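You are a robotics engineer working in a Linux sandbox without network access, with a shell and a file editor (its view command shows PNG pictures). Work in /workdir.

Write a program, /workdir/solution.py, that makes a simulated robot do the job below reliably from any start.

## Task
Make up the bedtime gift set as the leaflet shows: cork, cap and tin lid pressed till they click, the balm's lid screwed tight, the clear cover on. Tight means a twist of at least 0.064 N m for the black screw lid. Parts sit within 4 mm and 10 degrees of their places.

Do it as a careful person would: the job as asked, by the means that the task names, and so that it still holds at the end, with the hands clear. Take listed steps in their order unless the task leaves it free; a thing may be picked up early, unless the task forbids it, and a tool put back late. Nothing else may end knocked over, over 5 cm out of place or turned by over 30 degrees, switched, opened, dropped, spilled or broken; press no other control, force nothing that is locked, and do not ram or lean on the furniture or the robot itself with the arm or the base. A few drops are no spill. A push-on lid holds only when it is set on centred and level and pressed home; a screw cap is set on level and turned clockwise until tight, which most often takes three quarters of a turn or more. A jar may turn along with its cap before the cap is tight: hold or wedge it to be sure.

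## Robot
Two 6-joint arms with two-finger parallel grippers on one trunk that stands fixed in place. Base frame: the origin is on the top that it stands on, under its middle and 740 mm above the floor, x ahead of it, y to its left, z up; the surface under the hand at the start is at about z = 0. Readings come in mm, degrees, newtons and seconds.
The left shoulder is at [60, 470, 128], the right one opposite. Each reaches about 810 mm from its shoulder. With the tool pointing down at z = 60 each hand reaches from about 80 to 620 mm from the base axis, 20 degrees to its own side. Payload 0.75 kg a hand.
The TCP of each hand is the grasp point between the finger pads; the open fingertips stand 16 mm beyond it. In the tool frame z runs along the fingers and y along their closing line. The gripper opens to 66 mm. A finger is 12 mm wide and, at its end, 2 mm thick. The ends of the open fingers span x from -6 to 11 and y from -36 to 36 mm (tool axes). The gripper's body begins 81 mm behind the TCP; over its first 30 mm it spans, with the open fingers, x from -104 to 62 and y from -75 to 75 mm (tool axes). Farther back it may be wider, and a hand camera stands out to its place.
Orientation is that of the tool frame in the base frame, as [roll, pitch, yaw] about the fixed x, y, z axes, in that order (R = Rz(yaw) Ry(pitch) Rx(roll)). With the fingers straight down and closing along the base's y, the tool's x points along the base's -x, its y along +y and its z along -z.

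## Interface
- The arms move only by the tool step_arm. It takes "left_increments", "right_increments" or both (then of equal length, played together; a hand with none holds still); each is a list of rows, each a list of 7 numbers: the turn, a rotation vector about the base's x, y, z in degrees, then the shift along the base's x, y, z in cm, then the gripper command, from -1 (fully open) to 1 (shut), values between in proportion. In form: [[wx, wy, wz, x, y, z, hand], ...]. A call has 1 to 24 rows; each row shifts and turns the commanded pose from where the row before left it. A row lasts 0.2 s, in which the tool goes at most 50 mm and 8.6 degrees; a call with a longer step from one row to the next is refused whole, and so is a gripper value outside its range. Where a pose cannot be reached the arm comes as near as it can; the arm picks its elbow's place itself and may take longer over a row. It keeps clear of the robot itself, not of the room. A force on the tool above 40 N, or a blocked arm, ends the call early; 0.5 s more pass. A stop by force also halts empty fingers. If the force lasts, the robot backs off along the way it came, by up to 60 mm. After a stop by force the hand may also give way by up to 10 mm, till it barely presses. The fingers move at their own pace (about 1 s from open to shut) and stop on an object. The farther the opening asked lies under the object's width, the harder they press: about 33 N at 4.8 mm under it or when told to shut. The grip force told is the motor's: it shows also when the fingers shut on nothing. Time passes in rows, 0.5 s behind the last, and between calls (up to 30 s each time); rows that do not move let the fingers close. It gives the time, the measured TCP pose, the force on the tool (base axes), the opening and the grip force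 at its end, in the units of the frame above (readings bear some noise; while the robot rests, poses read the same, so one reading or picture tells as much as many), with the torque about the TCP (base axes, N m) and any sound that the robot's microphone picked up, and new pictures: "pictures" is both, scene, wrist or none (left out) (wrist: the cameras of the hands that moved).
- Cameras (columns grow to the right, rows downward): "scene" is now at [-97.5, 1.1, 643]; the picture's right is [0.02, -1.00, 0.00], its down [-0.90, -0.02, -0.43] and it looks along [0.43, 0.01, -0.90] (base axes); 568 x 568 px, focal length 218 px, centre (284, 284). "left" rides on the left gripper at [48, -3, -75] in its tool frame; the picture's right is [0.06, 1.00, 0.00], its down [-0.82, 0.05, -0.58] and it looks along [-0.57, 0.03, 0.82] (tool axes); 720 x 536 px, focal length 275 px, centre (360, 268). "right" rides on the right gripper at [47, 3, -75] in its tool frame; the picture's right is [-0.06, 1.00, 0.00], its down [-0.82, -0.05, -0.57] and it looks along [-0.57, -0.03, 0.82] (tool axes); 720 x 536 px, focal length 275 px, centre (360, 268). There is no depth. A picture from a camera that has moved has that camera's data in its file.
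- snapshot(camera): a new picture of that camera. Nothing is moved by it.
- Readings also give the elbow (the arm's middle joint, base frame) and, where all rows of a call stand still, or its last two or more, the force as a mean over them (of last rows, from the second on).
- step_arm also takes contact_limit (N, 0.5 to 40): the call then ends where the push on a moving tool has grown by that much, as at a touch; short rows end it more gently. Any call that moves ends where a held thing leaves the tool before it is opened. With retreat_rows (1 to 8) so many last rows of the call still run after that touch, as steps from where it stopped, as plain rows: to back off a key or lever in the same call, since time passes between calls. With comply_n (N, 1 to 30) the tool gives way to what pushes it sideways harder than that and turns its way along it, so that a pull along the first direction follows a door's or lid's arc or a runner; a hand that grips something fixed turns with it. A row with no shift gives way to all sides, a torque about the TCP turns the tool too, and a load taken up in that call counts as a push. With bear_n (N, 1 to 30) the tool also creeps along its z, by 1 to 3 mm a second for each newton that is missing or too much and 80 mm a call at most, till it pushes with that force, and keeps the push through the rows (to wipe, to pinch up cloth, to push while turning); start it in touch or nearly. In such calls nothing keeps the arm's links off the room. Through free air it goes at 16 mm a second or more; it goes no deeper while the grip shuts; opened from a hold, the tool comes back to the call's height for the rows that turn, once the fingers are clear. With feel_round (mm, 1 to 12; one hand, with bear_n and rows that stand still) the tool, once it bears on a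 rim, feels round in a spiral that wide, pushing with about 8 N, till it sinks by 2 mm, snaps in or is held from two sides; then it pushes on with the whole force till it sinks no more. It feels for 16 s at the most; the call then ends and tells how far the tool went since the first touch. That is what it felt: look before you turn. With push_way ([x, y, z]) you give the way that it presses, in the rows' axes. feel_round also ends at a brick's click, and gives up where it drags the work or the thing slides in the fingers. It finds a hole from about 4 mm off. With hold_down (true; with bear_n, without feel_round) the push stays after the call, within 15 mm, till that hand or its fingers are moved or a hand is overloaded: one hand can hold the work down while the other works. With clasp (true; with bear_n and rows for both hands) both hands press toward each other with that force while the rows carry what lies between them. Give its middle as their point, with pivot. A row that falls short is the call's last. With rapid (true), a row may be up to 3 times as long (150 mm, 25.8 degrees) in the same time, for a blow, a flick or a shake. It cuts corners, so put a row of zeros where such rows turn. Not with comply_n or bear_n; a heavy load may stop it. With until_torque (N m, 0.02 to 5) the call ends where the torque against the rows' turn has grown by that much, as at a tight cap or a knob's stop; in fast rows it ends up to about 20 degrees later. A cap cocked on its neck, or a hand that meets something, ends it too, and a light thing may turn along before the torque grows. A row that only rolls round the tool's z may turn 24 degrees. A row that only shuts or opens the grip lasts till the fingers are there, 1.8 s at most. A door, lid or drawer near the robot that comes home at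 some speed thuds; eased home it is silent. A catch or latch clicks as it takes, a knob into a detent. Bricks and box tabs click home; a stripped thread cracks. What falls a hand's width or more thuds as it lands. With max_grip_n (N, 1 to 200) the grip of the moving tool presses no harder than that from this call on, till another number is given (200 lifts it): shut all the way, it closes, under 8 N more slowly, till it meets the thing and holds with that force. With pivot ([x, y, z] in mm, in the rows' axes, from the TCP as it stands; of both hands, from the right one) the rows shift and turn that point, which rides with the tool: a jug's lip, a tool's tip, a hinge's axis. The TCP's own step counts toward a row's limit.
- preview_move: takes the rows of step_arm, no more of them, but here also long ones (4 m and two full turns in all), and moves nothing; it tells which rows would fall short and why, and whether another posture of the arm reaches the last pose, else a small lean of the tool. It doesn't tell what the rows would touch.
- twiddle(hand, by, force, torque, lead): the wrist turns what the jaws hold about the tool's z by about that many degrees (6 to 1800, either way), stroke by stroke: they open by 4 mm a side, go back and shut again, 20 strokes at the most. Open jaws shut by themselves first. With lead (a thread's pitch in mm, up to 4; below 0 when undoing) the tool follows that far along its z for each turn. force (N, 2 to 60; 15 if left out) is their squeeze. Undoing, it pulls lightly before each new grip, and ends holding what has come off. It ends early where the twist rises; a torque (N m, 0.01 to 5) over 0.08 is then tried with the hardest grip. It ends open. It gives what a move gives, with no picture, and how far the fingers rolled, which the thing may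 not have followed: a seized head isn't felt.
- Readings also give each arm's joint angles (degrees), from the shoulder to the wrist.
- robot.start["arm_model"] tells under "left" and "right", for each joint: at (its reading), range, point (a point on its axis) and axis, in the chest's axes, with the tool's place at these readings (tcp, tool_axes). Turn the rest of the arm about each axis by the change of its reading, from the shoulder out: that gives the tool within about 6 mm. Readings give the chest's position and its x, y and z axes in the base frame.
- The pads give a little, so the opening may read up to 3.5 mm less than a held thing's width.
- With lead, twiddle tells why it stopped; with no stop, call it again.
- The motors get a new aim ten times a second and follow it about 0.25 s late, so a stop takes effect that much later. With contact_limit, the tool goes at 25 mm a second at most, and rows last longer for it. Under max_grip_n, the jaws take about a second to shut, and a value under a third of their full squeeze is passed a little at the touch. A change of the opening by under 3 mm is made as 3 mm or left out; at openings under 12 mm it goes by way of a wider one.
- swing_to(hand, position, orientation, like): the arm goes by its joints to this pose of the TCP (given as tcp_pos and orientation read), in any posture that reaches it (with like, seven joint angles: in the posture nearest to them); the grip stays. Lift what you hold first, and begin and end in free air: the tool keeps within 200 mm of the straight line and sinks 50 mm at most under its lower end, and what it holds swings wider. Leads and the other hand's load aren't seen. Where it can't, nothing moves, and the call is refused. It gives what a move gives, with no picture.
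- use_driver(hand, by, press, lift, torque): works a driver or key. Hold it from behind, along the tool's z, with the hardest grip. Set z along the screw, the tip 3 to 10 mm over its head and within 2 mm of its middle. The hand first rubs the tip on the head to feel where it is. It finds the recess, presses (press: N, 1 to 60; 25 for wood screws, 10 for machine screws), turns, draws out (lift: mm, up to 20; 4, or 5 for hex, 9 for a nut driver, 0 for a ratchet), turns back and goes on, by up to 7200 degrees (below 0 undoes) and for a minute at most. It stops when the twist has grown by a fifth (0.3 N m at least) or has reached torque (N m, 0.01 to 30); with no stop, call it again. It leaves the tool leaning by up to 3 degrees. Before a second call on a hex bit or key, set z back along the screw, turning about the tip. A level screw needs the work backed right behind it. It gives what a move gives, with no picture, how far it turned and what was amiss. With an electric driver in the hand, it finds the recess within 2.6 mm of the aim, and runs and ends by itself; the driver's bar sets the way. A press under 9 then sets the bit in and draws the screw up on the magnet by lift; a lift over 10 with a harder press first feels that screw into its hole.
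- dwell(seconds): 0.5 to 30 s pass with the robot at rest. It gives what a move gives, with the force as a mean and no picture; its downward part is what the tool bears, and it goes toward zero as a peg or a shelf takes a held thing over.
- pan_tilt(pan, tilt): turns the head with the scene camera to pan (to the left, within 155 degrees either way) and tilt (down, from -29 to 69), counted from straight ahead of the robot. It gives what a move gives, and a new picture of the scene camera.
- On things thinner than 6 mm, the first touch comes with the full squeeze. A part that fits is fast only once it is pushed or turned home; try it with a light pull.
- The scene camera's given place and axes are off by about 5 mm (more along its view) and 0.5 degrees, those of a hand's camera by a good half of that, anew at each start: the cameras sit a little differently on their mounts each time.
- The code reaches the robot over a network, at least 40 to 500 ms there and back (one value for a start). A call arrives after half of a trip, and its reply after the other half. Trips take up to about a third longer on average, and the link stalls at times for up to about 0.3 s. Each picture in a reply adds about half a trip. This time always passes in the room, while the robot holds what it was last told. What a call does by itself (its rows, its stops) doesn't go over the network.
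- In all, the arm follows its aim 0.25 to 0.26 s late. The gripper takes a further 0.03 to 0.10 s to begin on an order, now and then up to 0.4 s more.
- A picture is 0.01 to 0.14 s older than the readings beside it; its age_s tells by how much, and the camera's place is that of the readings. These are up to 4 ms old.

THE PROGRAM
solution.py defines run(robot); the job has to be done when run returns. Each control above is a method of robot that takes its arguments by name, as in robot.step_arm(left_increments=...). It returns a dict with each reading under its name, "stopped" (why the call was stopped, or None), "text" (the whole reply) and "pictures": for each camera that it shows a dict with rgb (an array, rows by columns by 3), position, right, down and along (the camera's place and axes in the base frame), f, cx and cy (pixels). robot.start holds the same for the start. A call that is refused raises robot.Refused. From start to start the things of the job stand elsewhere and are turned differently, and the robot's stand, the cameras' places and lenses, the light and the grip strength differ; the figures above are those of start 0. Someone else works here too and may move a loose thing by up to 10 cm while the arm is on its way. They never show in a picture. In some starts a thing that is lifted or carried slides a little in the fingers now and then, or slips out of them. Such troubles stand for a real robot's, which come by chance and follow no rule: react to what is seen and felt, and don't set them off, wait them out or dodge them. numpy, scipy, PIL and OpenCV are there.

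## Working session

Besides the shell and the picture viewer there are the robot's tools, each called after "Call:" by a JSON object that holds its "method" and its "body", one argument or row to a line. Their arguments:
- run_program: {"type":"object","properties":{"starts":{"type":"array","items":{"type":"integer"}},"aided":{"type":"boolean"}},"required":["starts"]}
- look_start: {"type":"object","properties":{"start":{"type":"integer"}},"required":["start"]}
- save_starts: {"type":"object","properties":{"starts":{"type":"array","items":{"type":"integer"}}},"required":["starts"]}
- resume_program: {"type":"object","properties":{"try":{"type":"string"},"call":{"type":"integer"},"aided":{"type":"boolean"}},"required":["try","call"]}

Start 0 reads:
time_s: 0.0
left_tcp_pos: [289.9, 5.2, 216.5]
left_orientation: [179.2, -0.4, 179.9]
left_force: [-0.5, 0.9, -0.7]
left_wrist_torque: [-0.06, -0.03, 0.0]
left_grip_width: 66.1
left_gripper_force: 0.0
left_joint angles: [63.7, 39.7, 0.0, 31.8, 0.0, 109.5, 63.5]
left_elbow: [164.8, 256.8, 320.9]
right_tcp_pos: [377.6, -313.2, 262.2]
right_orientation: [-179.8, -0.3, -179.9]
right_force: [-0.1, 0.8, 0.3]
right_wrist_torque: [0.0, 0.03, 0.0]
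right_grip_width: 66.1
right_gripper_force: 0.0
right_joint angles: [26.3, -0.4, 0.0, 84.0, 0.0, 96.9, 26.1]
right_elbow: [111.9, -444.0, 428.2]
chest position: [0.1, -0.1, 128.0]
chest axes: [[1.0, 0.0, 0.0], [0.0, 1.0, 0.0], [0.0, 0.0, 1.0]]
head pan, tilt: [1.0, 64.8]
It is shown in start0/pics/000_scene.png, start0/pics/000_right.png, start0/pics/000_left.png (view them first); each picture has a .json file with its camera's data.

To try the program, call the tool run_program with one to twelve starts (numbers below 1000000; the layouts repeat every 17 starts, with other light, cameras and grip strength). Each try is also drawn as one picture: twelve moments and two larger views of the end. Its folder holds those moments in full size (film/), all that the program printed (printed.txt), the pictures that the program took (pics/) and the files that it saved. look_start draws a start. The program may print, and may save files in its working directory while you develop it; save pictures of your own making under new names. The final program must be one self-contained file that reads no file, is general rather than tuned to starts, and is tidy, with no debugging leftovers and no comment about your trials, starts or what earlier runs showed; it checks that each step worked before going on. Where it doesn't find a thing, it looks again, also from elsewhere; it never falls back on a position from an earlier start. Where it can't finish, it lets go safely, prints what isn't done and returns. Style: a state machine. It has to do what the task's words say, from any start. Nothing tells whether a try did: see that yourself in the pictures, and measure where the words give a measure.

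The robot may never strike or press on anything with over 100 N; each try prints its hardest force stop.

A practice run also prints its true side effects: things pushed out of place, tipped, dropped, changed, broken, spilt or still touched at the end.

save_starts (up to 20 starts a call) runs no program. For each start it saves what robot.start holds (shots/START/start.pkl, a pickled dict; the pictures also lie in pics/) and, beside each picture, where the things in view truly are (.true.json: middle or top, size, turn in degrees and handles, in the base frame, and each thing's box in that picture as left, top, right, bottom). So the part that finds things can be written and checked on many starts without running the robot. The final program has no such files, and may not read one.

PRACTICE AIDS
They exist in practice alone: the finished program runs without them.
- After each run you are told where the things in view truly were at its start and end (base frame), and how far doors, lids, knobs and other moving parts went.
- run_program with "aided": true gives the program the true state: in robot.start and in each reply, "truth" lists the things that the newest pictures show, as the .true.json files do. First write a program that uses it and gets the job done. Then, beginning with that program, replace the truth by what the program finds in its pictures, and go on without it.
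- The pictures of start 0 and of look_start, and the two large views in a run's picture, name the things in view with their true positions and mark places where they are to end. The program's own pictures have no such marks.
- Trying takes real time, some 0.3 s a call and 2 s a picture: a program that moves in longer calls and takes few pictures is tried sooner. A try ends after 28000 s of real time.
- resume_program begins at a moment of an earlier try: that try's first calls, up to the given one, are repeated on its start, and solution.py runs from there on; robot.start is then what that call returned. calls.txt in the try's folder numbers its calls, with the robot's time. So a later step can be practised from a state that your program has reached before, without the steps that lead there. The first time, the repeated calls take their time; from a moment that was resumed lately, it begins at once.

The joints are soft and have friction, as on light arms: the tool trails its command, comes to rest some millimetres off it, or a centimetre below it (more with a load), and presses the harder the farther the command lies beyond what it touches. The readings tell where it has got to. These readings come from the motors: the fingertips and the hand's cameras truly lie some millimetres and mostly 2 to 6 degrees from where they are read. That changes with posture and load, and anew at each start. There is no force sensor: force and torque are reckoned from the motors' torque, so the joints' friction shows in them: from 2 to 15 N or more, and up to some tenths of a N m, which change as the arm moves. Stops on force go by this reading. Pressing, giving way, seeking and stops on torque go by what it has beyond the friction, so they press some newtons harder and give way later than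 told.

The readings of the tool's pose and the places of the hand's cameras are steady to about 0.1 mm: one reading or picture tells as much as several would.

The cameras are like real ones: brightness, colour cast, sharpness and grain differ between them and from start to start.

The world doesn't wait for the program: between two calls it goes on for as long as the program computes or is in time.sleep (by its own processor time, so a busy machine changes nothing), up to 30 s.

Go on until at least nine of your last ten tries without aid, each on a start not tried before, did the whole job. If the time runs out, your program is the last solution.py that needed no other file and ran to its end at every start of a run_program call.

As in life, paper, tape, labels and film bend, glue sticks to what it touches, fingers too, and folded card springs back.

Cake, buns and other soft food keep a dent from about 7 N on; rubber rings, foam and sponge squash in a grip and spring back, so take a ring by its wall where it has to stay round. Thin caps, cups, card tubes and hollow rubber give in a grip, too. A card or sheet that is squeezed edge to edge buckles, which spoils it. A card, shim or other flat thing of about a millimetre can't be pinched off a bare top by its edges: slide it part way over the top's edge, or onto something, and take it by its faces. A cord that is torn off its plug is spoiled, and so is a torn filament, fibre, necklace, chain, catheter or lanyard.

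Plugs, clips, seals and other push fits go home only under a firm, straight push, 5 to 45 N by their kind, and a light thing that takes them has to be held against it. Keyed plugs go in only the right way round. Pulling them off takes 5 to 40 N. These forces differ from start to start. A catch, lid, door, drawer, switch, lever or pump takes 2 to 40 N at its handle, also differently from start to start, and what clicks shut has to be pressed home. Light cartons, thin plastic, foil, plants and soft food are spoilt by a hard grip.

```bash
cd /workdir; ls -laR . | head -50; for f in start0/pics/*.json; do echo $f; cat $f; echo; done; nproc; free -g; python3 -c "import sys, numpy, scipy, cv2, PIL; print(sys.version, numpy.__version__, scipy.__version__, cv2.__version__, PIL.__version__)"
```

```text
.:
total 16
drwxr-xr-x  4 agent agent 4096 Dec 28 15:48 .
drwxr-xr-x 22 root  root  4096 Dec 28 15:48 ..
drwxr-xr-x  2 agent agent 4096 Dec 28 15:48 pics
drwxr-xr-x  3 agent agent 4096 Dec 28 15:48 start0

./pics:
total 8
drwxr-xr-x 2 agent agent 4096 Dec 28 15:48 .
drwxr-xr-x 4 agent agent 4096 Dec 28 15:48 ..

./start0:
total 12
drwxr-xr-x 3 agent agent 4096 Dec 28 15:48 .
drwxr-xr-x 4 agent agent 4096 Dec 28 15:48 ..
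drwxr-xr-x 2 agent agent 4096 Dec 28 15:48 pics

./start0/pics:
total 1512
drwxr-xr-x 2 agent agent   4096 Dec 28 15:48 .
drwxr-xr-x 3 agent agent   4096 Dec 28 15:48 ..
-rw-r--r-- 1 agent agent    193 Jan  1  1970 000_left.json
-rw-r--r-- 1 agent agent 502789 Jan  1  1970 000_left.png
-rw-r--r-- 1 agent agent    194 Jan  1  1970 000_right.json
-rw-r--r-- 1 agent agent 526152 Jan  1  1970 000_right.png
-rw-r--r-- 1 agent agent    193 Jan  1  1970 000_scene.json
-rw-r--r-- 1 agent agent 494124 Jan  1  1970 000_scene.png
start0/pics/000_left.json
{"position": [243.0, 1.9, 292.0], "right": [-0.0554, 0.9984, 0.0156], "down": [0.8209, 0.0367, 0.5699], "along": [0.5683, 0.0443, -0.8216], "f": 274.6, "cx": 360.0, "cy": 268.0, "age_s": 0.033}
start0/pics/000_right.json
{"position": [330.6, -309.5, 337.8], "right": [0.0597, 0.9982, -0.0036], "down": [0.8203, -0.047, 0.57], "along": [0.5688, -0.037, -0.8217], "f": 274.6, "cx": 360.0, "cy": 268.0, "age_s": 0.034}
start0/pics/000_scene.json
{"position": [-97.5, 1.1, 643.0], "right": [0.0181, -0.9998, 0.0], "down": [-0.9047, -0.0164, -0.4257], "along": [0.4256, 0.0077, -0.9049], "f": 217.5, "cx": 284.0, "cy": 284.0, "age_s": 0.048}
2
               total        used        free      shared  buff/cache   available
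Mem:               3           0           3           0           0           3
Swap:              0           0           0
3.13.15 (main, Aug  5 2026, 12:25:43) [GCC 15.3.0] 2.3.5 1.16.1 4.12.0 12.3.0
```

View /workdir/start0/pics/000_scene.png

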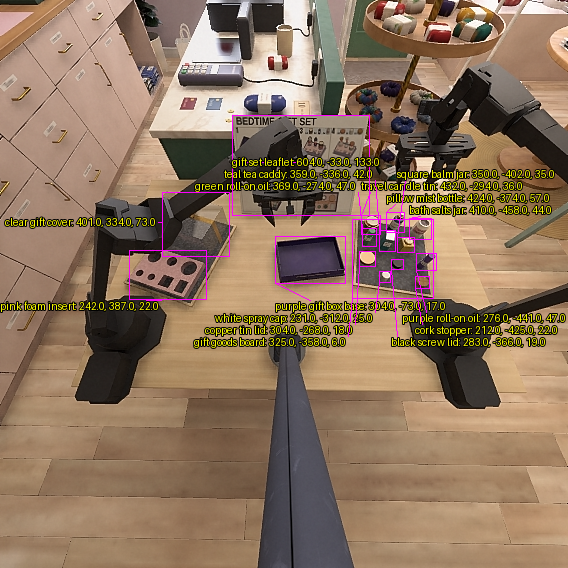

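View /workdir/start0/pics/000_right.png

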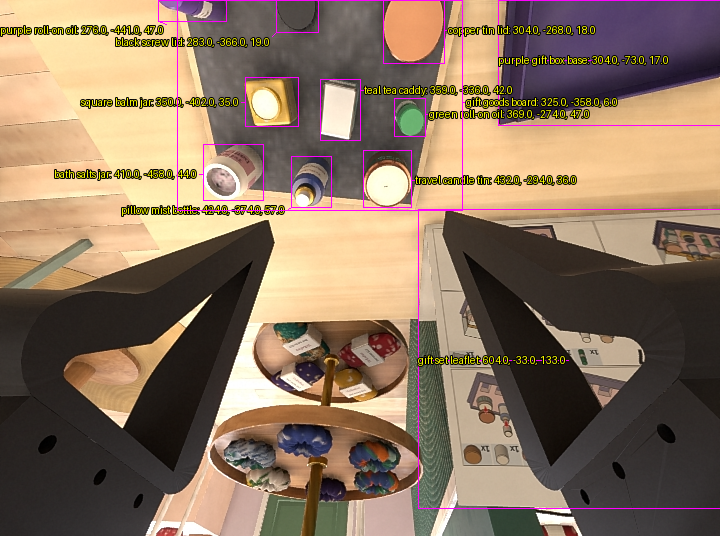

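View /workdir/start0/pics/000_left.png

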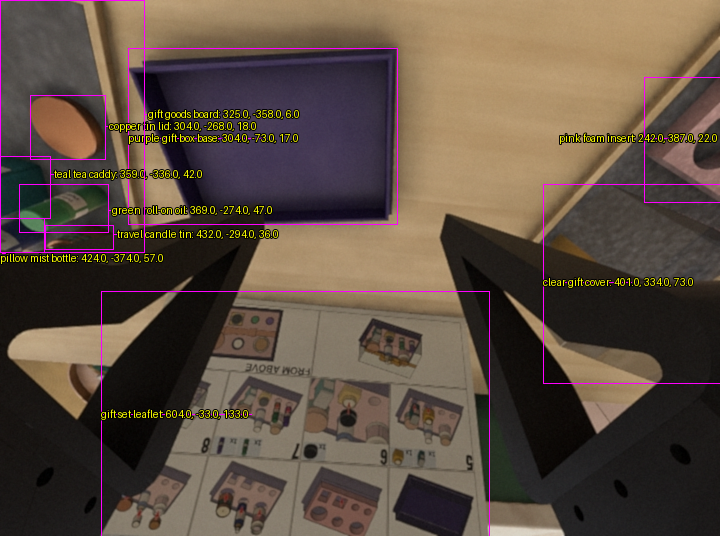

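Call:
{"method": "save_starts", "body": {
  "starts": [0,1,2,3,4,5,6,7,8,9,10,11,12,13,14,15,16]
}}

```text
shots/0: start.pkl, pics/000_scene.true.json, pics/000_right.true.json, pics/000_left.true.json
shots/1: start.pkl, pics/000_scene.true.json, pics/000_right.true.json, pics/000_left.true.json
shots/2: start.pkl, pics/000_scene.true.json, pics/000_right.true.json, pics/000_left.true.json
shots/3: start.pkl, pics/000_scene.true.json, pics/000_right.true.json, pics/000_left.true.json
shots/4: start.pkl, pics/000_scene.true.json, pics/000_right.true.json, pics/000_left.true.json
shots/5: start.pkl, pics/000_scene.true.json, pics/000_right.true.json, pics/000_left.true.json
shots/6: start.pkl, pics/000_scene.true.json, pics/000_right.true.json, pics/000_left.true.json
shots/7: start.pkl, pics/000_scene.true.json, pics/000_right.true.json, pics/000_left.true.json
shots/8: start.pkl, pics/000_scene.true.json, pics/000_right.true.json, pics/000_left.true.json
shots/9: start.pkl, pics/000_scene.true.json, pics/000_right.true.json, pics/000_left.true.json
shots/10: start.pkl, pics/000_scene.true.json, pics/000_right.true.json, pics/000_left.true.json
shots/11: start.pkl, pics/000_scene.true.json, pics/000_right.true.json, pics/000_left.true.json
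shots/12: start.pkl, pics/000_scene.true.json, pics/000_right.true.json, pics/000_left.true.json
shots/13: start.pkl, pics/000_scene.true.json, pics/000_right.true.json, pics/000_left.true.json
shots/14: start.pkl, pics/000_scene.true.json, pics/000_right.true.json, pics/000_left.true.json
shots/15: start.pkl, pics/000_scene.true.json, pics/000_right.true.json, pics/000_left.true.json
shots/16: start.pkl, pics/000_scene.true.json, pics/000_right.true.json, pics/000_left.true.json
```

Call:
{"method": "look_start", "body": {
  "start": 1
}}

```text
time_s: 0.0
left_tcp_pos: [344.2, 83.1, 216.9]
left_orientation: [179.2, -0.6, 179.9]
left_force: [1.0, -0.9, 0.6]
left_wrist_torque: [0.01, -0.01, -0.04]
left_grip_width: 65.9
left_gripper_force: 0.1
left_joint angles: [53.7, 26.5, 0.0, 54.5, 0.1, 99.9, 53.6]
left_elbow: [171.1, 319.0, 369.9]
right_tcp_pos: [296.2, -195.0, 310.7]
right_orientation: [-179.7, -0.4, -179.9]
right_force: [-0.3, -0.8, -0.4]
right_wrist_torque: [0.03, -0.02, -0.02]
right_grip_width: 65.9
right_gripper_force: 0.0
right_joint angles: [49.3, 3.3, 0.0, 70.0, 0.1, 107.2, 49.2]
right_elbow: [110.1, -411.8, 424.0]
chest position: [-0.2, 0.0, 128.1]
chest axes: [[1.0, 0.0004, 0.0], [-0.0004, 1.0, 0.0], [0.0, 0.0, 1.0]]
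head pan, tilt: [-0.7, 55.3]
pictures: runs/002_start1/pics/000_scene.png, runs/002_start1/pics/000_right.png, runs/002_start1/pics/000_left.png
```

```bash
cd /workdir; ls -R shots/0 runs; cat shots/0/pics/000_scene.true.json; echo; python3 -c "
import pickle
s=pickle.load(open('shots/0/start.pkl','rb'))
for k,v in s.items():
    if k=='pictures':
        for c,p in v.items(): print(c,{a:(b if a!='rgb' else b.shape) for a,b in p.items()})
    else: print(k,':',v)
"
```

```text
runs:
002_start1

runs/002_start1:
pics

runs/002_start1/pics:
000_left.json
000_left.png
000_right.json
000_right.png
000_scene.json
000_scene.png

shots/0:
pics
start.pkl

shots/0/pics:
000_left.json
000_left.png
000_left.true.json
000_right.json
000_right.png
000_right.true.json
000_scene.json
000_scene.png
000_scene.true.json
{"time_s": 0.0, "things": [{"name": "purple gift box base", "centre": [304.0, -73.0, 17.0], "size": [218.0, 148.0, 34.0], "yaw": -82.0, "tilt": 0, "foot_top_z": [0.0, 34.0], "box": [275, 236, 345, 283]}, {"name": "pink foam insert", "centre": [242.0, 387.0, 22.0], "size": [198.0, 128.0, 20.0], "yaw": -108.0, "tilt": 0, "foot_top_z": [12.0, 32.0], "box": [129, 250, 206, 299]}, {"name": "bath salts jar", "centre": [410.0, -458.0, 44.0], "size": [42.0, 42.0, 64.0], "yaw": -99.0, "tilt": 0, "foot_top_z": [12.0, 76.0], "box": [409, 218, 431, 239]}, {"name": "pillow mist bottle", "centre": [424.0, -374.0, 57.0], "size": [32.0, 32.0, 90.0], "yaw": -99.0, "tilt": 0, "foot_top_z": [12.0, 102.0], "box": [386, 212, 404, 232]}, {"name": "travel candle tin", "centre": [432.0, -294.0, 36.0], "size": [50.0, 50.0, 48.0], "yaw": -99.0, "tilt": 0, "foot_top_z": [12.0, 60.0], "box": [361, 215, 380, 234]}, {"name": "purple roll-on oil", "centre": [276.0, -441.0, 47.0], "size": [22.0, 22.0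, 70.0], "yaw": -99.0, "tilt": 0, "foot_top_z": [12.0, 82.0], "box": [416, 253, 436, 270]}, {"name": "green roll-on oil", "centre": [369.0, -274.0, 47.0], "size": [22.0, 22.0, 70.0], "yaw": -99.0, "tilt": 0, "foot_top_z": [12.0, 82.0], "box": [362, 228, 376, 246]}, {"name": "square balm jar", "centre": [350.0, -402.0, 35.0], "size": [36.0, 36.0, 45.0], "yaw": -91.0, "tilt": 0, "foot_top_z": [12.0, 57.0], "box": [397, 237, 414, 252]}, {"name": "teal tea caddy", "centre": [359.0, -336.0, 42.0], "size": [28.0, 40.0, 60.0], "yaw": -105.0, "tilt": 0, "foot_top_z": [12.0, 72.0], "box": [379, 230, 395, 251]}, {"name": "clear gift cover", "centre": [401.0, 334.0, 73.0], "size": [214.0, 144.0, 121.0], "yaw": -108.0, "tilt": 0, "foot_top_z": [12.0, 133.0], "box": [162, 192, 229, 256]}, {"name": "cork stopper", "centre": [212.0, -425.0, 22.0], "size": [36.0, 36.0, 20.0], "yaw": 81.0, "tilt": 0, "foot_top_z": [12.0, 33.0], "box": [415, 276, 429, 288]}, {"name": "white spray cap", "centre": [231.0, -312.0, 25.0], "size": [25.0, 25.0, 25.0], "yaw": 81.0, "tilt": 0, "foot_top_z": [12.0, 37.0], "box": [379, 271, 390, 282]}, {"name": "copper tin lid", "centre": [304.0, -268.0, 18.0], "size": [52.0, 52.0, 12.0], "yaw": 81.0, "tilt": 0, "foot_top_z": [12.0, 24.0], "box": [359, 251, 375, 266]}, {"name": "black screw lid", "centre": [283.0, -366.0, 19.0], "size": [34.0, 34.0, 13.0], "yaw": 81.0, "tilt": 0, "foot_top_z": [12.0, 25.0], "box": [391, 259, 403, 269]}, {"name": "gift goods board", "centre": [325.0, -358.0, 6.0], "size": [250.0, 280.0, 12.0], "yaw": -99.0, "tilt": 0, "foot_top_z": [0.0, 12.0], "box": [352, 219, 433, 298]}, {"name": "gift set leaflet", "centre": [604.0, -33.0, 133.0], "size": [420.0, 193.0, 265.0], "yaw": -90.0, "tilt": 0, "foot_top_z": [0.0, 265.0], "box": [232, 115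, 369, 215]}]}
stopped : None
text : time_s: 0.0
left_tcp_pos: [289.9, 5.2, 216.5]
left_orientation: [179.2, -0.4, 179.9]
left_force: [-0.5, 0.9, -0.7]
left_wrist_torque: [-0.06, -0.03, 0.0]
left_grip_width: 66.1
left_gripper_force: 0.0
left_joint angles: [63.7, 39.7, 0.0, 31.8, 0.0, 109.5, 63.5]
left_elbow: [164.8, 256.8, 320.9]
right_tcp_pos: [377.6, -313.2, 262.2]
right_orientation: [-179.8, -0.3, -179.9]
right_force: [-0.1, 0.8, 0.3]
right_wrist_torque: [0.0, 0.03, 0.0]
right_grip_width: 66.1
right_gripper_force: 0.0
right_joint angles: [26.3, -0.4, 0.0, 84.0, 0.0, 96.9, 26.1]
right_elbow: [111.9, -444.0, 428.2]
chest position: [0.1, -0.1, 128.0]
chest axes: [[1.0, 0.0, 0.0], [0.0, 1.0, 0.0], [0.0, 0.0, 1.0]]
head pan, tilt: [1.0, 64.8]
time_s : 0.0
left_tcp_pos : [289.9, 5.2, 216.5]
left_orientation : [179.2, -0.4, 179.9]
left_force : [-0.5, 0.9, -0.7]
left_wrist_torque : [-0.06, -0.03, 0.0]
left_grip_width : 66.1
left_gripper_force : 0.0
left_joint angles : [63.7, 39.7, 0.0, 31.8, 0.0, 109.5, 63.5]
left_elbow : [164.8, 256.8, 320.9]
right_tcp_pos : [377.6, -313.2, 262.2]
right_orientation : [-179.8, -0.3, -179.9]
right_force : [-0.1, 0.8, 0.3]
right_wrist_torque : [0.0, 0.03, 0.0]
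right_grip_width : 66.1
right_gripper_force : 0.0
right_joint angles : [26.3, -0.4, 0.0, 84.0, 0.0, 96.9, 26.1]
right_elbow : [111.9, -444.0, 428.2]
chest position : [0.1, -0.1, 128.0]
chest axes : [[1.0, 0.0, 0.0], [0.0, 1.0, 0.0], [0.0, 0.0, 1.0]]
head pan, tilt : [1.0, 64.8]
scene {'position': array([-97.5,   1.1, 643. ]), 'right': array([ 0.0181, -0.9998,  0.    ]), 'down': array([-0.9047, -0.0164, -0.4257]), 'along': array([ 0.4256,  0.0077, -0.9049]), 'f': 217.5, 'cx': 284.0, 'cy': 284.0, 'age_s': 0.048, 'rgb': (568, 568, 3)}
right {'position': array([ 330.6, -309.5,  337.8]), 'right': array([ 0.0597,  0.9982, -0.0036]), 'down': array([ 0.8203, -0.047 ,  0.57  ]), 'along': array([ 0.5688, -0.037 , -0.8217]), 'f': 274.6, 'cx': 360.0, 'cy': 268.0, 'age_s': 0.034, 'rgb': (536, 720, 3)}
left {'position': array([243. ,   1.9, 292. ]), 'right': array([-0.0554,  0.9984,  0.0156]), 'down': array([0.8209, 0.0367, 0.5699]), 'along': array([ 0.5683,  0.0443, -0.8216]), 'f': 274.6, 'cx': 360.0, 'cy': 268.0, 'age_s': 0.033, 'rgb': (536, 720, 3)}
arm_model : {'left': {'at': [63.7, 39.67, 0.0, 31.8, 0.03, 109.45, 63.52], 'range': [[-175.0, 175.0], [-104.0, 70.0], [0.0, 0.0], [2.0, 178.0], [-175.0, 175.0], [-105.0, 126.0], [-175.0, 175.0]], 'point': [[60.0, 470.0, -48.0], [60.0, 470.0, 0.0], [60.0, 470.0, 0.0], [165.2, 257.2, 192.9], [249.2, 87.2, 256.5], [291.2, 2.2, 288.2], [290.4, 3.7, 183.5]], 'axis': [[0.0, 0.0, -1.0], [0.8965, 0.4431, 0.0], [0.0, 0.0, 0.0], [0.8965, 0.4431, 0.0], [-0.4202, 0.85, -0.3177], [0.8965, 0.4429, -0.0005], [0.0077, -0.0143, 0.9999]], 'slides': [False, False, False, False, False, False, False], 'tcp': [289.8, 5.1, 88.5], 'tool_axes': [[-1.0, 0.0025, 0.0069], [0.0026, 0.9999, 0.0143], [-0.0069, 0.0143, -0.9999]]}, 'right': {'at': [26.31, -0.38, 0.0, 83.98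, -0.04, 96.85, 26.14], 'range': [[-175.0, 175.0], [-104.0, 70.0], [0.0, 0.0], [2.0, 178.0], [-175.0, 175.0], [-105.0, 126.0], [-175.0, 175.0]], 'point': [[60.0, -470.0, -48.0], [60.0, -470.0, 0.0], [60.0, -470.0, 0.0], [111.6, -444.5, 300.4], [289.8, -356.4, 322.7], [378.9, -312.4, 333.9], [378.2, -312.8, 229.2]], 'axis': [[0.0, 0.0, 1.0], [-0.4432, 0.8964, 0.0], [0.0, 0.0, 0.0], [-0.4432, 0.8964, 0.0], [0.8908, 0.4404, 0.1116], [-0.4431, 0.8965, -0.0007], [-0.0067, -0.0041, -1.0]], 'slides': [False, False, False, False, False, False, False], 'tcp': [377.6, -313.2, 134.2], 'tool_axes': [[-1.0, -0.002, 0.0059], [-0.002, 1.0, -0.0041], [-0.0059, -0.0041, -1.0]]}}
```

View /workdir/runs/002_start1/pics/000_scene.png

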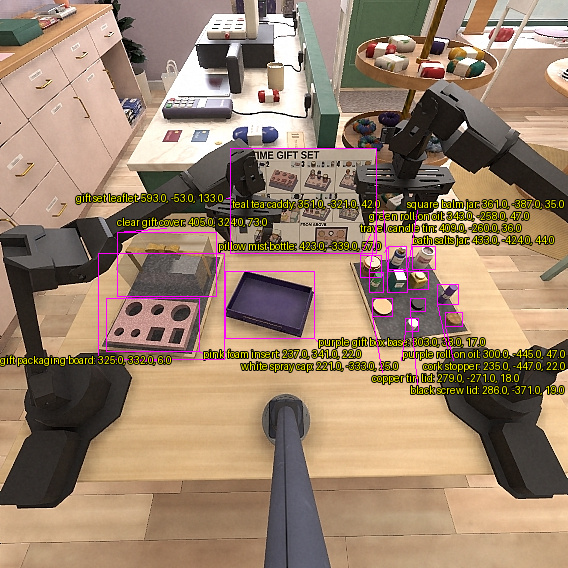

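```bash
cd /workdir; mkdir -p dev tmp; cat > dev/tab.py <<'E'
import json,pickle,numpy as np
from PIL import Image
T={}
for s in range(17):
    d={}
    for c in ['scene','left','right']:
        for t in json.load(open(f'shots/{s}/pics/000_{c}.true.json'))['things']:
            d[t['name']]=t
    T[s]=d
names=sorted({n for d in T.values() for n in d})
for n in names:
    print(n, {tuple(T[s][n]['size']) for s in T if n in T[s]})
    print('   ',' '.join(f"{s}:({T[s][n]['centre'][0]:.0f},{T[s][n]['centre'][1]:.0f},{T[s][n]['yaw']:.0f})" for s in T if n in T[s]))
for s in range(17):
    st=pickle.load(open(f'shots/{s}/start.pkl','rb'))
    print(s,st['left_tcp_pos'],st['right_tcp_pos'],st['head pan, tilt'],[round(p['f'],1) for p in st['pictures'].values()], st['pictures']['scene']['position'])
ims=[Image.open(f'shots/{s}/pics/000_scene.png').crop((60,90,510,390)) for s in range(17)]
W=Image.new('RGB',(450*4,300*5))
for i,im in enumerate(ims): W.paste(im,((i%4)*450,(i//4)*300))
W.save('tmp/all.png')
E
python3 dev/tab.py
```

```text
bath salts jar {(42.0, 42.0, 64.0)}
    0:(410,-458,-99) 1:(433,-424,-83) 2:(443,-425,-84) 3:(429,-433,-87) 4:(431,-456,-95) 5:(439,-451,-90) 6:(445,-455,-86) 7:(418,-460,-91) 8:(449,-472,-90) 9:(429,-426,-87) 10:(428,-441,-94) 11:(427,-431,-91) 12:(420,-448,-94) 13:(438,-460,-92) 14:(416,-475,-97) 15:(428,-475,-91) 16:(432,-476,-94)
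black screw lid {(34.0, 34.0, 13.0)}
    0:(283,-366,81) 1:(286,-371,97) 2:(297,-369,96) 3:(286,-370,93) 4:(297,-374,85) 5:(300,-381,90) 6:(301,-394,94) 7:(279,-388,89) 8:(309,-401,90) 9:(286,-363,93) 10:(293,-362,86) 11:(287,-359,89) 12:(286,-367,86) 13:(301,-386,88) 14:(286,-388,83) 15:(290,-401,89) 16:(297,-396,86)
clear gift cover {(214.0, 144.0, 121.0)}
    0:(401,334,-108) 1:(405,324,-96) 2:(403,236,-90) 3:(369,254,-87) 4:(443,323,-92) 5:(384,256,-103) 6:(389,275,-99) 7:(375,275,-85) 8:(385,253,-100) 9:(375,222,-92) 10:(407,343,-97) 11:(388,256,-94) 12:(417,341,-87) 13:(413,351,-89) 14:(383,245,-102) 15:(400,239,-89) 16:(400,268,-89)
copper tin lid {(52.0, 52.0, 12.0)}
    0:(304,-268,81) 1:(279,-271,97) 2:(292,-269,96) 3:(286,-270,93) 4:(310,-275,85) 5:(305,-281,90) 6:(299,-294,94) 7:(286,-289,89) 8:(314,-301,90) 9:(286,-263,93) 10:(305,-263,86) 11:(294,-259,89) 12:(299,-268,86) 13:(309,-286,88) 14:(304,-289,83) 15:(298,-302,89) 16:(309,-297,86)
cork stopper {(36.0, 36.0, 20.0)}
    0:(212,-425,81) 1:(235,-447,97) 2:(244,-445,96) 3:(229,-442,93) 4:(231,-439,85) 5:(239,-451,90) 6:(246,-468,94) 7:(218,-458,89) 8:(249,-471,90) 9:(229,-436,93) 10:(229,-428,86) 11:(227,-428,89) 12:(221,-432,86) 13:(239,-454,88) 14:(218,-450,83) 15:(228,-470,89) 16:(233,-462,86)
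gift goods board {(250.0, 280.0, 12.0)}
    0:(325,-358,-99) 2:(335,-351,-84) 3:(325,-353,-87) 4:(338,-363,-95) 5:(340,-366,-90) 6:(340,-376,-86) 7:(319,-374,-91) 8:(349,-386,-90) 9:(325,-346,-87) 10:(334,-350,-94) 11:(328,-344,-91) 12:(327,-355,-94) 13:(341,-372,-92) 14:(328,-378,-97) 15:(330,-387,-91) 16:(338,-384,-94)
gift packaging board {(250.0, 335.0, 12.0)}
    1:(325,332,-96) 2:(323,236,-90) 3:(289,249,-87) 7:(295,268,-85) 9:(295,225,-92) 14:(305,262,-102) 15:(320,238,-89) 16:(320,266,-89)
gift set leaflet {(420.0, 193.0, 265.0)}
    0:(604,-33,-90) 1:(593,-53,-90) 4:(600,-30,-90) 5:(600,-30,-90) 6:(600,-30,-90) 8:(600,-30,-90) 10:(600,-30,-90) 11:(600,-30,-90) 12:(600,-30,-90) 13:(574,-14,-90)
green roll-on oil {(22.0, 22.0, 70.0)}
    0:(369,-274,-99) 1:(343,-258,-83) 2:(356,-258,-84) 3:(351,-262,-87) 4:(376,-276,-95) 5:(370,-276,-90) 6:(363,-285,-86) 7:(351,-284,-91) 8:(379,-296,-90) 9:(351,-255,-87) 10:(370,-262,-94) 11:(359,-255,-91) 12:(364,-268,-94) 13:(374,-283,-92) 14:(369,-293,-97) 15:(363,-298,-91) 16:(374,-296,-94)
pillow mist bottle {(32.0, 32.0, 90.0)}
    0:(424,-374,-99) 1:(423,-339,-83) 2:(435,-341,-84) 3:(425,-348,-87) 4:(438,-371,-95) 5:(440,-366,-90) 6:(439,-370,-86) 7:(419,-375,-91) 8:(449,-387,-90) 9:(425,-341,-87) 10:(434,-357,-94) 11:(428,-346,-91) 12:(427,-363,-94) 13:(441,-375,-92) 14:(427,-391,-97) 15:(430,-390,-91) 16:(438,-391,-94)
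pink foam insert {(198.0, 128.0, 20.0)}
    0:(242,387,-108) 1:(237,341,-96) 2:(235,236,-90) 3:(201,244,-87) 4:(275,328,-92) 5:(220,294,-103) 6:(223,301,-99) 7:(208,261,-85) 8:(219,283,-100) 9:(208,228,-92) 10:(240,362,-97) 11:(220,267,-94) 12:(250,333,-87) 13:(245,347,-89) 14:(219,280,-102) 15:(232,236,-89) 16:(232,265,-89)
purple gift box base {(218.0, 148.0, 34.0)}
    0:(304,-73,-82) 1:(303,38,-108) 2:(291,-63,-96) 3:(294,-63,-69) 4:(317,28,-95) 5:(284,-62,-71) 6:(305,-43,-96) 7:(261,-52,-73) 8:(248,-59,-72) 9:(256,-53,-95) 10:(246,2,-106) 11:(280,-47,-87) 12:(309,-12,-95) 13:(263,58,-76) 14:(259,-85,-87) 15:(248,-80,-107) 16:(316,-60,-67)
purple roll-on oil {(22.0, 22.0, 70.0)}
    0:(276,-441,-99) 1:(300,-445,-83) 2:(309,-444,-84) 3:(294,-444,-87) 4:(296,-449,-95) 5:(304,-456,-90) 6:(311,-469,-86) 7:(283,-464,-91) 8:(314,-476,-90) 9:(294,-438,-87) 10:(293,-438,-94) 11:(292,-434,-91) 12:(285,-442,-94) 13:(303,-461,-92) 14:(282,-463,-97) 15:(293,-476,-91) 16:(297,-472,-94)
square balm jar {(36.0, 36.0, 45.0)}
    0:(350,-402,-91) 1:(361,-387,-75) 2:(371,-387,-76) 3:(359,-391,-79) 4:(367,-405,-87) 5:(372,-406,-82) 6:(374,-414,-78) 7:(351,-414,-83) 8:(381,-426,-82) 9:(359,-385,-79) 10:(363,-392,-86) 11:(359,-385,-83) 12:(356,-397,-86) 13:(372,-413,-84) 14:(355,-422,-89) 15:(361,-428,-83) 16:(368,-426,-86)
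teal tea caddy {(28.0, 40.0, 60.0)}
    0:(359,-336,-105) 1:(351,-321,-89) 2:(362,-321,-90) 3:(354,-325,-93) 4:(370,-338,-100) 5:(370,-339,-96) 6:(368,-347,-92) 7:(350,-347,-96) 8:(379,-359,-96) 9:(354,-318,-93) 10:(366,-325,-99) 11:(358,-318,-96) 12:(359,-330,-100) 13:(372,-346,-97) 14:(361,-355,-103) 15:(361,-361,-97) 16:(370,-359,-99)
travel candle tin {(50.0, 50.0, 48.0)}
    0:(432,-294,-99) 1:(409,-260,-83) 2:(422,-262,-84) 3:(417,-269,-87) 4:(439,-291,-95) 5:(435,-286,-90) 6:(429,-290,-86) 7:(416,-295,-91) 8:(444,-307,-90) 9:(416,-262,-87) 10:(434,-276,-94) 11:(424,-265,-91) 12:(428,-283,-94) 13:(439,-295,-92) 14:(432,-311,-97) 15:(427,-310,-91) 16:(439,-311,-94)
white spray cap {(25.0, 25.0, 25.0)}
    0:(231,-312,81) 1:(221,-333,97) 2:(233,-331,96) 3:(224,-327,93) 4:(241,-324,85) 5:(240,-336,90) 6:(238,-353,94) 7:(220,-343,89) 8:(249,-356,90) 9:(224,-321,93) 10:(236,-314,86) 11:(228,-313,89) 12:(230,-317,86) 13:(242,-339,88) 14:(232,-336,83) 15:(231,-355,89) 16:(241,-347,86)
0 [289.9, 5.2, 216.5] [377.6, -313.2, 262.2] [1.0, 64.8] [217.5, 274.6, 274.6] [-97.5   1.1 643. ]
1 [344.2, 83.1, 216.9] [296.2, -195.0, 310.7] [-0.7, 55.3] [266.2, 274.6, 274.6] [-86.2  -1.  654.4]
2 [289.9, 16.0, 217.0] [331.3, -255.4, 283.2] [-5.5, 59.0] [263.4, 274.6, 274.6] [-90.8  -6.6 649.7]
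3 [289.5, -8.1, 215.6] [375.7, -369.4, 281.9] [-2.2, 62.9] [240.4, 274.6, 274.6] [-95.2  -2.5 645.1]
4 [350.7, 52.5, 217.6] [300.4, -187.8, 269.4] [-2.1, 45.7] [222.6, 274.6, 274.6] [-76.9  -3.  667.5]
5 [352.4, 37.9, 216.6] [327.9, -343.7, 300.3] [-1.5, 58.5] [222.5, 274.6, 274.6] [-89.9  -1.8 650.3]
6 [290.1, 14.1, 216.9] [319.2, -270.8, 293.1] [-3.5, 65.5] [215.1, 274.6, 274.6] [-98.6  -3.8 642.2]
7 [395.7, 469.2, 204.4] [309.4, -281.6, 308.1] [-4.9, 54.7] [217.9, 274.6, 274.6] [-85.7  -6.4 655.2]
8 [353.3, 29.1, 216.6] [371.5, -442.5, 289.7] [-4.6, 60.3] [274.7, 274.6, 274.6] [-92.2  -5.5 648.1]
9 [290.0, -6.9, 217.7] [341.0, -396.4, 290.1] [-3.8, 63.4] [280.0, 274.6, 274.6] [-96.   -4.3 644.5]
10 [349.8, 57.7, 216.8] [330.9, -295.8, 258.8] [3.5, 56.3] [242.7, 274.6, 274.6] [-87.5   4.5 653. ]
11 [290.7, -6.1, 219.2] [324.2, -264.4, 287.8] [-3.7, 56.8] [255.1, 274.6, 274.6] [-87.9  -4.7 652.5]
12 [349.8, 57.0, 217.0] [269.4, -230.7, 320.8] [0.2, 50.3] [214.9, 274.6, 274.6] [-8.10e+01  2.00e-01  6.61e+02]
13 [352.0, 39.3, 216.7] [275.9, -222.8, 302.8] [0.3, 65.2] [222.3, 274.6, 274.6] [-9.800e+01  3.000e-01  6.426e+02]
14 [395.5, 471.0, 204.1] [287.5, -376.7, 312.2] [-2.6, 54.8] [254.3, 274.6, 274.6] [-85.7  -3.3 655. ]
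15 [395.6, 469.9, 204.0] [286.7, -304.2, 344.2] [-7.1, 49.7] [221.0, 274.6, 274.6] [-81.1  -9.8 661.8]
16 [289.9, 14.1, 217.6] [328.4, -323.7, 315.9] [-4.4, 58.5] [235.9, 274.6, 274.6] [-90.1  -5.4 650.2]
```

View /workdir/tmp/all.png

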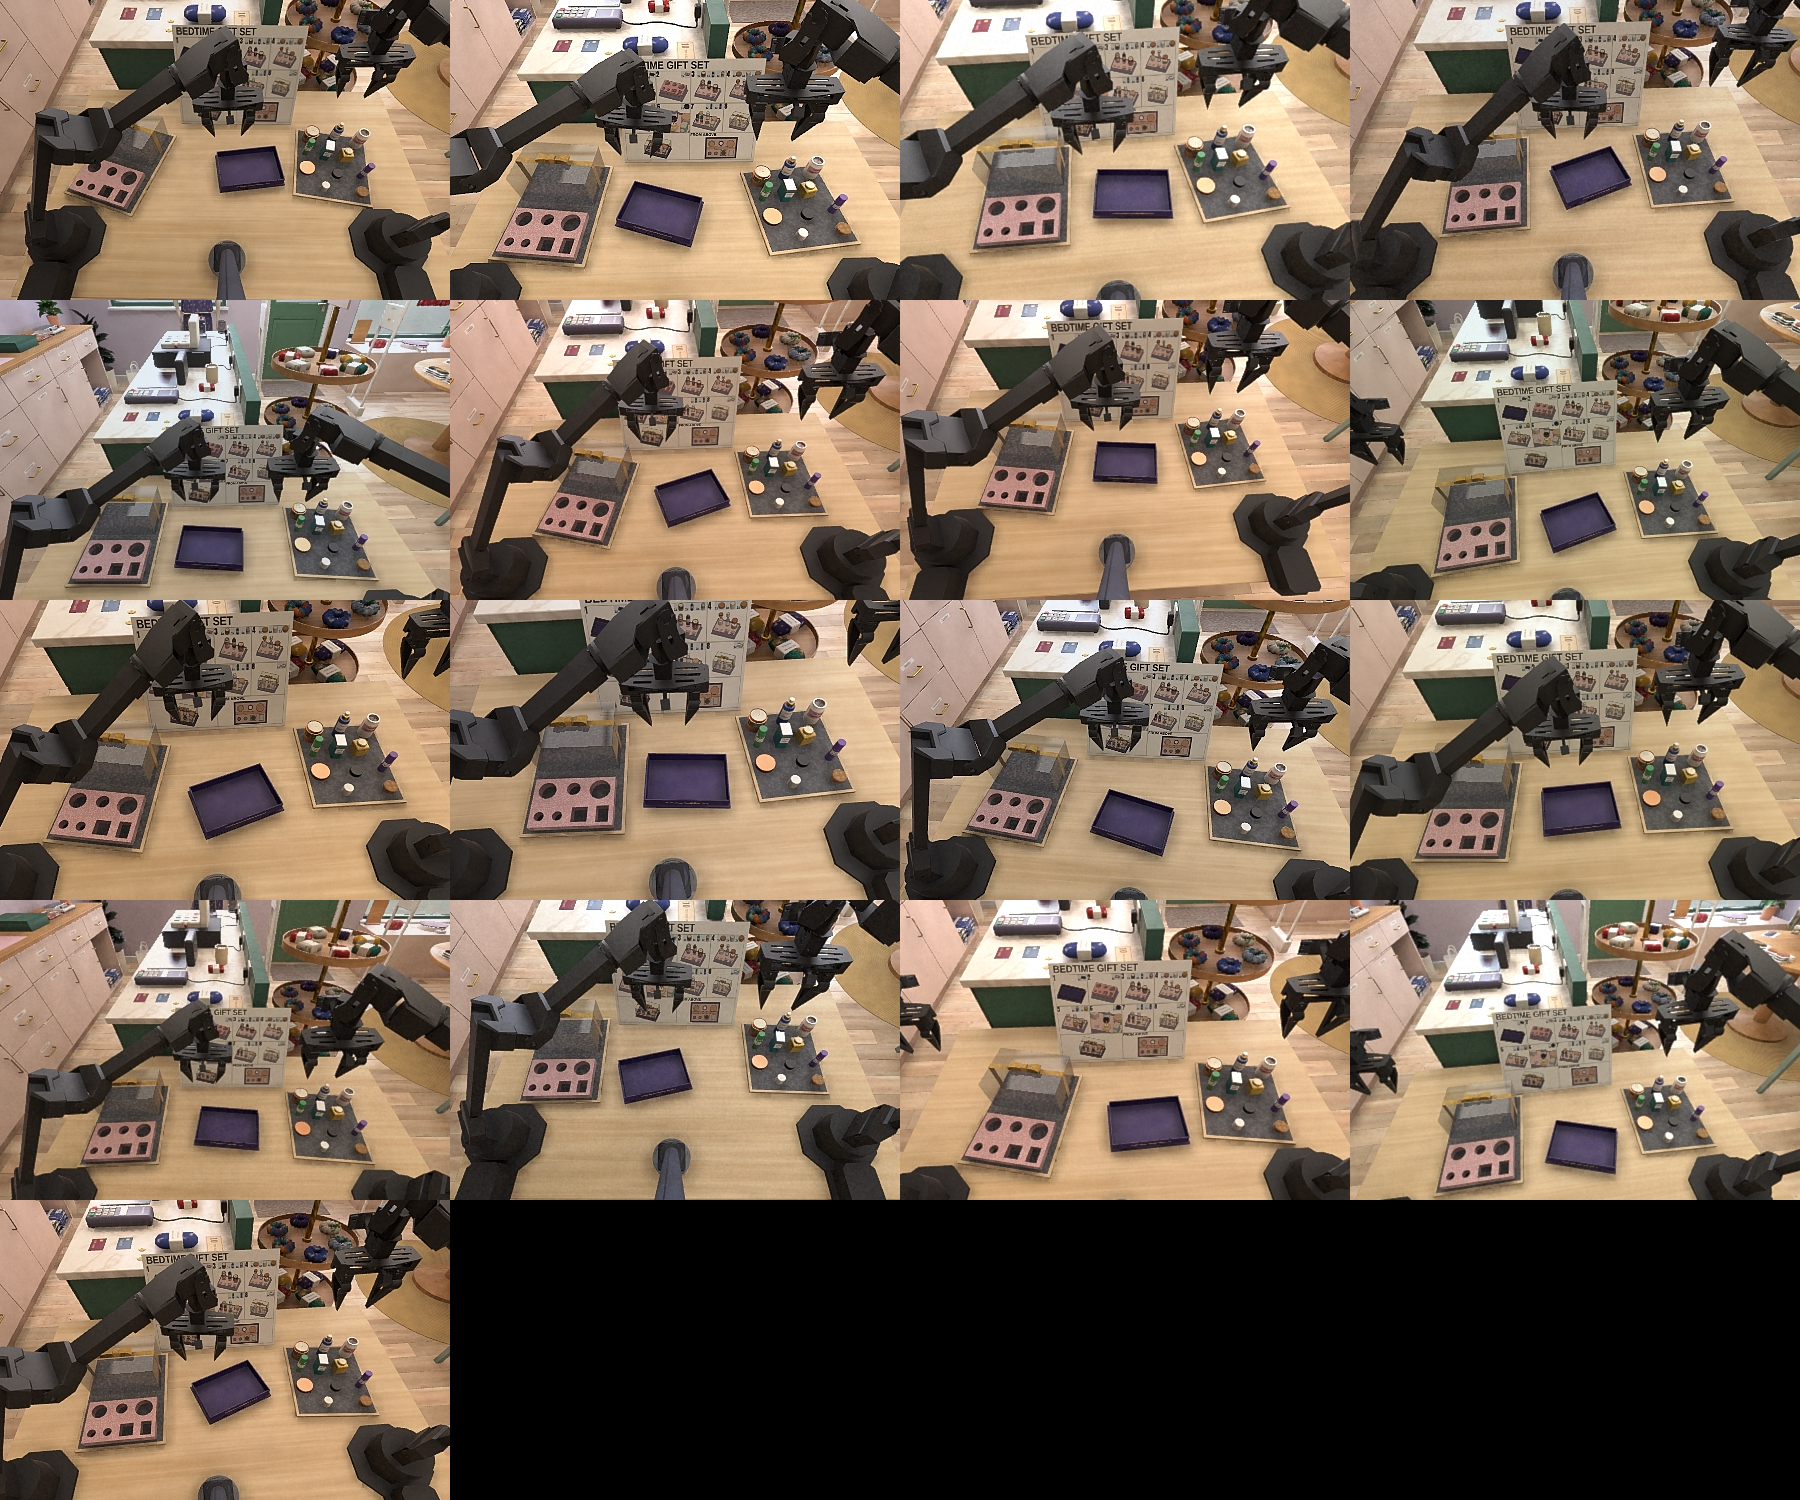

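```bash
cd /workdir; cat > dev/lib0.py <<'E'
import numpy as np, cv2, pickle
from scipy.spatial.transform import Rotation as Rot
def rpy(o): return Rot.from_euler('xyz',o,degrees=True).as_matrix()
DOWN=np.diag([-1.,1,-1])
def Rz(a): return Rot.from_euler('z',a,degrees=True).as_matrix()
def Ry(a): return Rot.from_euler('y',a,degrees=True).as_matrix()
def Rx(a): return Rot.from_euler('x',a,degrees=True).as_matrix()
class Arm:
    def __init__(s,robot,side):
        s.r=robot; s.side=side; s.last=robot.start; s.g=-1
    @property
    def p(s): return np.array(s.last[s.side+'_tcp_pos'],float)
    @property
    def R(s): return rpy(s.last[s.side+'_orientation'])
    def rel(s,dp,dR=None,g=None,n=None,hold=0,**kw):
        dp=np.array(dp,float)
        w=np.zeros(3) if dR is None else Rot.from_matrix(dR).as_rotvec(degrees=True)
        if g is not None: s.g=g
        n=n or max(1,int(np.ceil(max(np.linalg.norm(dp)/30,np.linalg.norm(w)/7))))
        rows=[[*(w/n),*(dp/n/10),s.g]]*n+[[0,0,0,0,0,0,s.g]]*hold
        rows=[[float(x) for x in r] for r in rows]
        while rows:
            k=dict(kw)
            if len(rows)>24: k.pop('pictures',None)
            s.last=s.r.step_arm(**{s.side+'_increments':rows[:24]},**k)
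            rows=rows[24:]
        return s.last
    def go(s,p,R,**kw):
        r=s.rel(np.array(p)-s.p,R@s.R.T,**kw)
        print(s.side,'go',np.round(p,1),'err',np.round(s.p-p,1),np.round(Rot.from_matrix(s.R@R.T).as_rotvec(degrees=True),1),'F',r[s.side+'_force'],r['stopped'],r['time_s'])
        return r
E
cat dev/lib0.py > solution.py; cat >> solution.py <<'E'
def run(robot):
    L=Arm(robot,'left'); R=Arm(robot,'right')
    print(robot.start['text'])
    r=L.rel([0,0,0],n=2); print(r['text']); print(r.keys())
    for i in range(3):
        r=L.rel([0,0,0],n=2); print(L.p,r['time_s'])
    L.go([300,200,300],DOWN)
    L.go([300,200,300],DOWN)
    L.go([300,200,300],DOWN)
    R.go([300,-350,300],DOWN)
    r=robot.pan_tilt(pan=0,tilt=45)
    for y in (90,-30,-130):
        for z,x in ((300,560),(210,520),(130,480)):
            L.go([x,y,z],Ry(-55)@DOWN,pictures='wrist',hold=2)
    print(L.last['text'])
E
```

```text
(no output)
```

Call:
{"method": "run_program", "body": {
  "starts": [0],
  "aided": true
}}

```text
start 0: the program ran to its end; ended at 30 s after 18 calls; force stops 0; side effects: none; picture: runs/003_start0/film.png
truly, at the start (base frame, mm): purple gift box base middle [304.0, -73.0, 17.0], turned -82.0 degrees; pink foam insert middle [242.0, 387.0, 22.0], turned -108.0 degrees; bath salts jar middle [410.0, -458.0, 44.0], turned -99.0 degrees; pillow mist bottle middle [424.0, -374.0, 57.0], turned -99.0 degrees; travel candle tin middle [432.0, -294.0, 36.0], turned -99.0 degrees; purple roll-on oil middle [276.0, -441.0, 47.0], turned -99.0 degrees; green roll-on oil middle [369.0, -274.0, 47.0], turned -99.0 degrees; square balm jar middle [350.0, -402.0, 35.0], turned -91.0 degrees; teal tea caddy middle [359.0, -336.0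, 42.0], turned -105.0 degrees; clear gift cover middle [401.0, 334.0, 73.0], turned -108.0 degrees; cork stopper middle [212.0, -425.0, 22.0], turned 81.0 degrees; white spray cap middle [231.0, -312.0, 25.0], turned 81.0 degrees; copper tin lid middle [304.0, -268.0, 18.0], turned 81.0 degrees; black screw lid middle [283.0, -366.0, 19.0], turned 81.0 degrees; gift goods board middle [325.0, -358.0, 6.0], turned -99.0 degrees; gift set leaflet middle [604.0, -33.0, 133.0], turned -90.0 degrees
truly, at the end (base frame, mm): purple gift box base middle [304.0, -73.0, 17.0], turned -82.0 degrees; pink foam insert middle [242.0, 387.0, 22.0], turned -108.0 degrees; bath salts jar middle [410.0, -458.0, 44.0], turned -99.0 degrees; pillow mist bottle middle [424.0, -374.0, 57.0], turned -99.0 degrees; travel candle tin middle [432.0, -294.0, 36.0], turned -99.0 degrees; purple roll-on oil middle [276.0, -441.0, 47.0], turned -99.0 degrees; green roll-on oil middle [369.0, -274.0, 47.0], turned -99.0 degrees; square balm jar middle [350.0, -402.0, 35.0], turned -91.0 degrees; teal tea caddy middle [359.0, -336.0, 42.0], turned -105.0 degrees; clear gift cover middle [401.0, 334.0, 73.0], turned -108.0 degrees; cork stopper middle [212.0, -425.0, 22.0], turned 81.0 degrees; white spray cap middle [231.0, -312.0, 25.0], turned 81.0 degrees; copper tin lid middle [304.0, -268.0, 18.0], turned 81.0 degrees; black screw lid middle [283.0, -366.0, 19.0], turned 81.0 degrees; gift set leaflet middle [604.0, -33.0, 133.0], turned -90.0 degrees; gift goods board middle [325.0, -358.0, 6.0], turned -99.0 degrees
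t_joint angles', 'left_elbow', 'right_tcp_pos', 'right_orientation', 'right_force', 'right_mean force', 'right_wrist_torque', 'right_grip_width', 'right_gripper_force', 'right_joint angles', 'right_elbow', "left joints allow a turn about the tool's z of", 'chest position', 'chest axes', 'head pan, tilt', 'truth', 'pictures'])
[289.7   5.1 216.2] 2.3
[289.7   5.2 216.1] 3.6
[289.7   5.2 216. ] 4.8
left go [300 200 300] err [ 4.2 -3.7  1.1] [0.1 0.4 0.1] F [9.0, -10.7, 7.1] None 7.2
left go [300 200 300] err [-0.8  2.7  0.7] [0.1 0.3 0.1] F [9.1, -10.9, 8.9] None 8.2
left go [300 200 300] err [-1.6  1.2  0.7] [ 0.   0.1 -0.2] F [5.5, -6.3, 3.7] None 9.3
right go [ 300 -350  300] err [ 5.4  2.9 -1. ] [-0.2  0.3  0.1] F [9.1, 3.2, 6.6] None 10.9
left go [560  90 300] err [-4.1  0.9  0.1] [ 0.3 -0.3 -1.2] F [-13.8, 15.3, -7.5] None 15.8
left go [520  90 210] err [  4.2  -1.  -18.2] [ 1.1  0.8 -0. ] F [11.4, -15.2, 1.7] None 17.9
left go [480  90 130] err [-2.   3.3  3.6] [ 0.  -0.2  0.1] F [9.1, -13.2, -1.7] None 19.9
left go [560 -30 300] err [-25.6  36.4 -35.6] [-1.8 -1.4 -0.3] F [-4.9, 9.2, -0.8] None 22.1
left go [520 -30 210] err [ 6.4 20.7 21.6] [-0.8 -0.5 -0.2] F [-0.5, 1.9, 0.8] None 23.6
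left go [480 -30 130] err [  0.6   1.1 -12.7] [1.2 0.7 0.3] F [4.8, -9.6, -0.5] None 25.8
left go [ 560 -130  300] err [ -65.2   79.4 -131.4] [-0.2 -0.3 -0.2] F [-3.5, 6.8, 0.9] None 27.4
left go [ 520 -130  210] err [-25.2  79.8 -43.6] [ 0.1 -0.1 -0.2] F [-2.6, 5.1, 2.8] None 28.5
left go [ 480 -130  130] err [14.9 80.  36. ] [ 0.1 -0.1 -0. ] F [-1.1, 3.8, 3.0] None 29.7
time_s: 29.7
left_tcp_pos: [494.9, -50.0, 166.0]
left_orientation: [179.9, 55.1, 179.9]
left_force: [-1.1, 3.8, 3.0]
left_wrist_torque: [-0.11, -0.21, -0.13]
left_grip_width: 66.1
left_gripper_force: 0.0
left_joint angles: [62.5, 63.5, 0.0, 12.6, -48.4, 76.6, 62.1]
left_elbow: [196.0, 207.8, 208.0]
left hand out of reach, approached as far as the arm can: row 1 (row 1: the arm is stretched; short by 30.0 mm and 0.0 degrees)
right_tcp_pos: [301.9, -347.9, 299.3]
right_orientation: [-179.7, -0.5, -179.8]
right_force: [4.6, 1.1, 1.5]
right_wrist_torque: [0.05, -0.11, 0.01]
right_grip_width: 66.1
right_gripper_force: 0.0
right_joint angles: [26.8, -14.9, 0.0, 92.2, 0.0, 103.3, 26.6]
right_elbow: [42.3, -478.9, 433.1]
left joints allow a turn about the tool's z of: [240.0, -110.0]
chest position: [0.1, -0.1, 128.0]
chest axes: [[1.0, 0.0, 0.0], [0.0, 1.0, 0.0], [0.0, 0.0, 1.0]]
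head pan, tilt: [0.1, 44.9]
```

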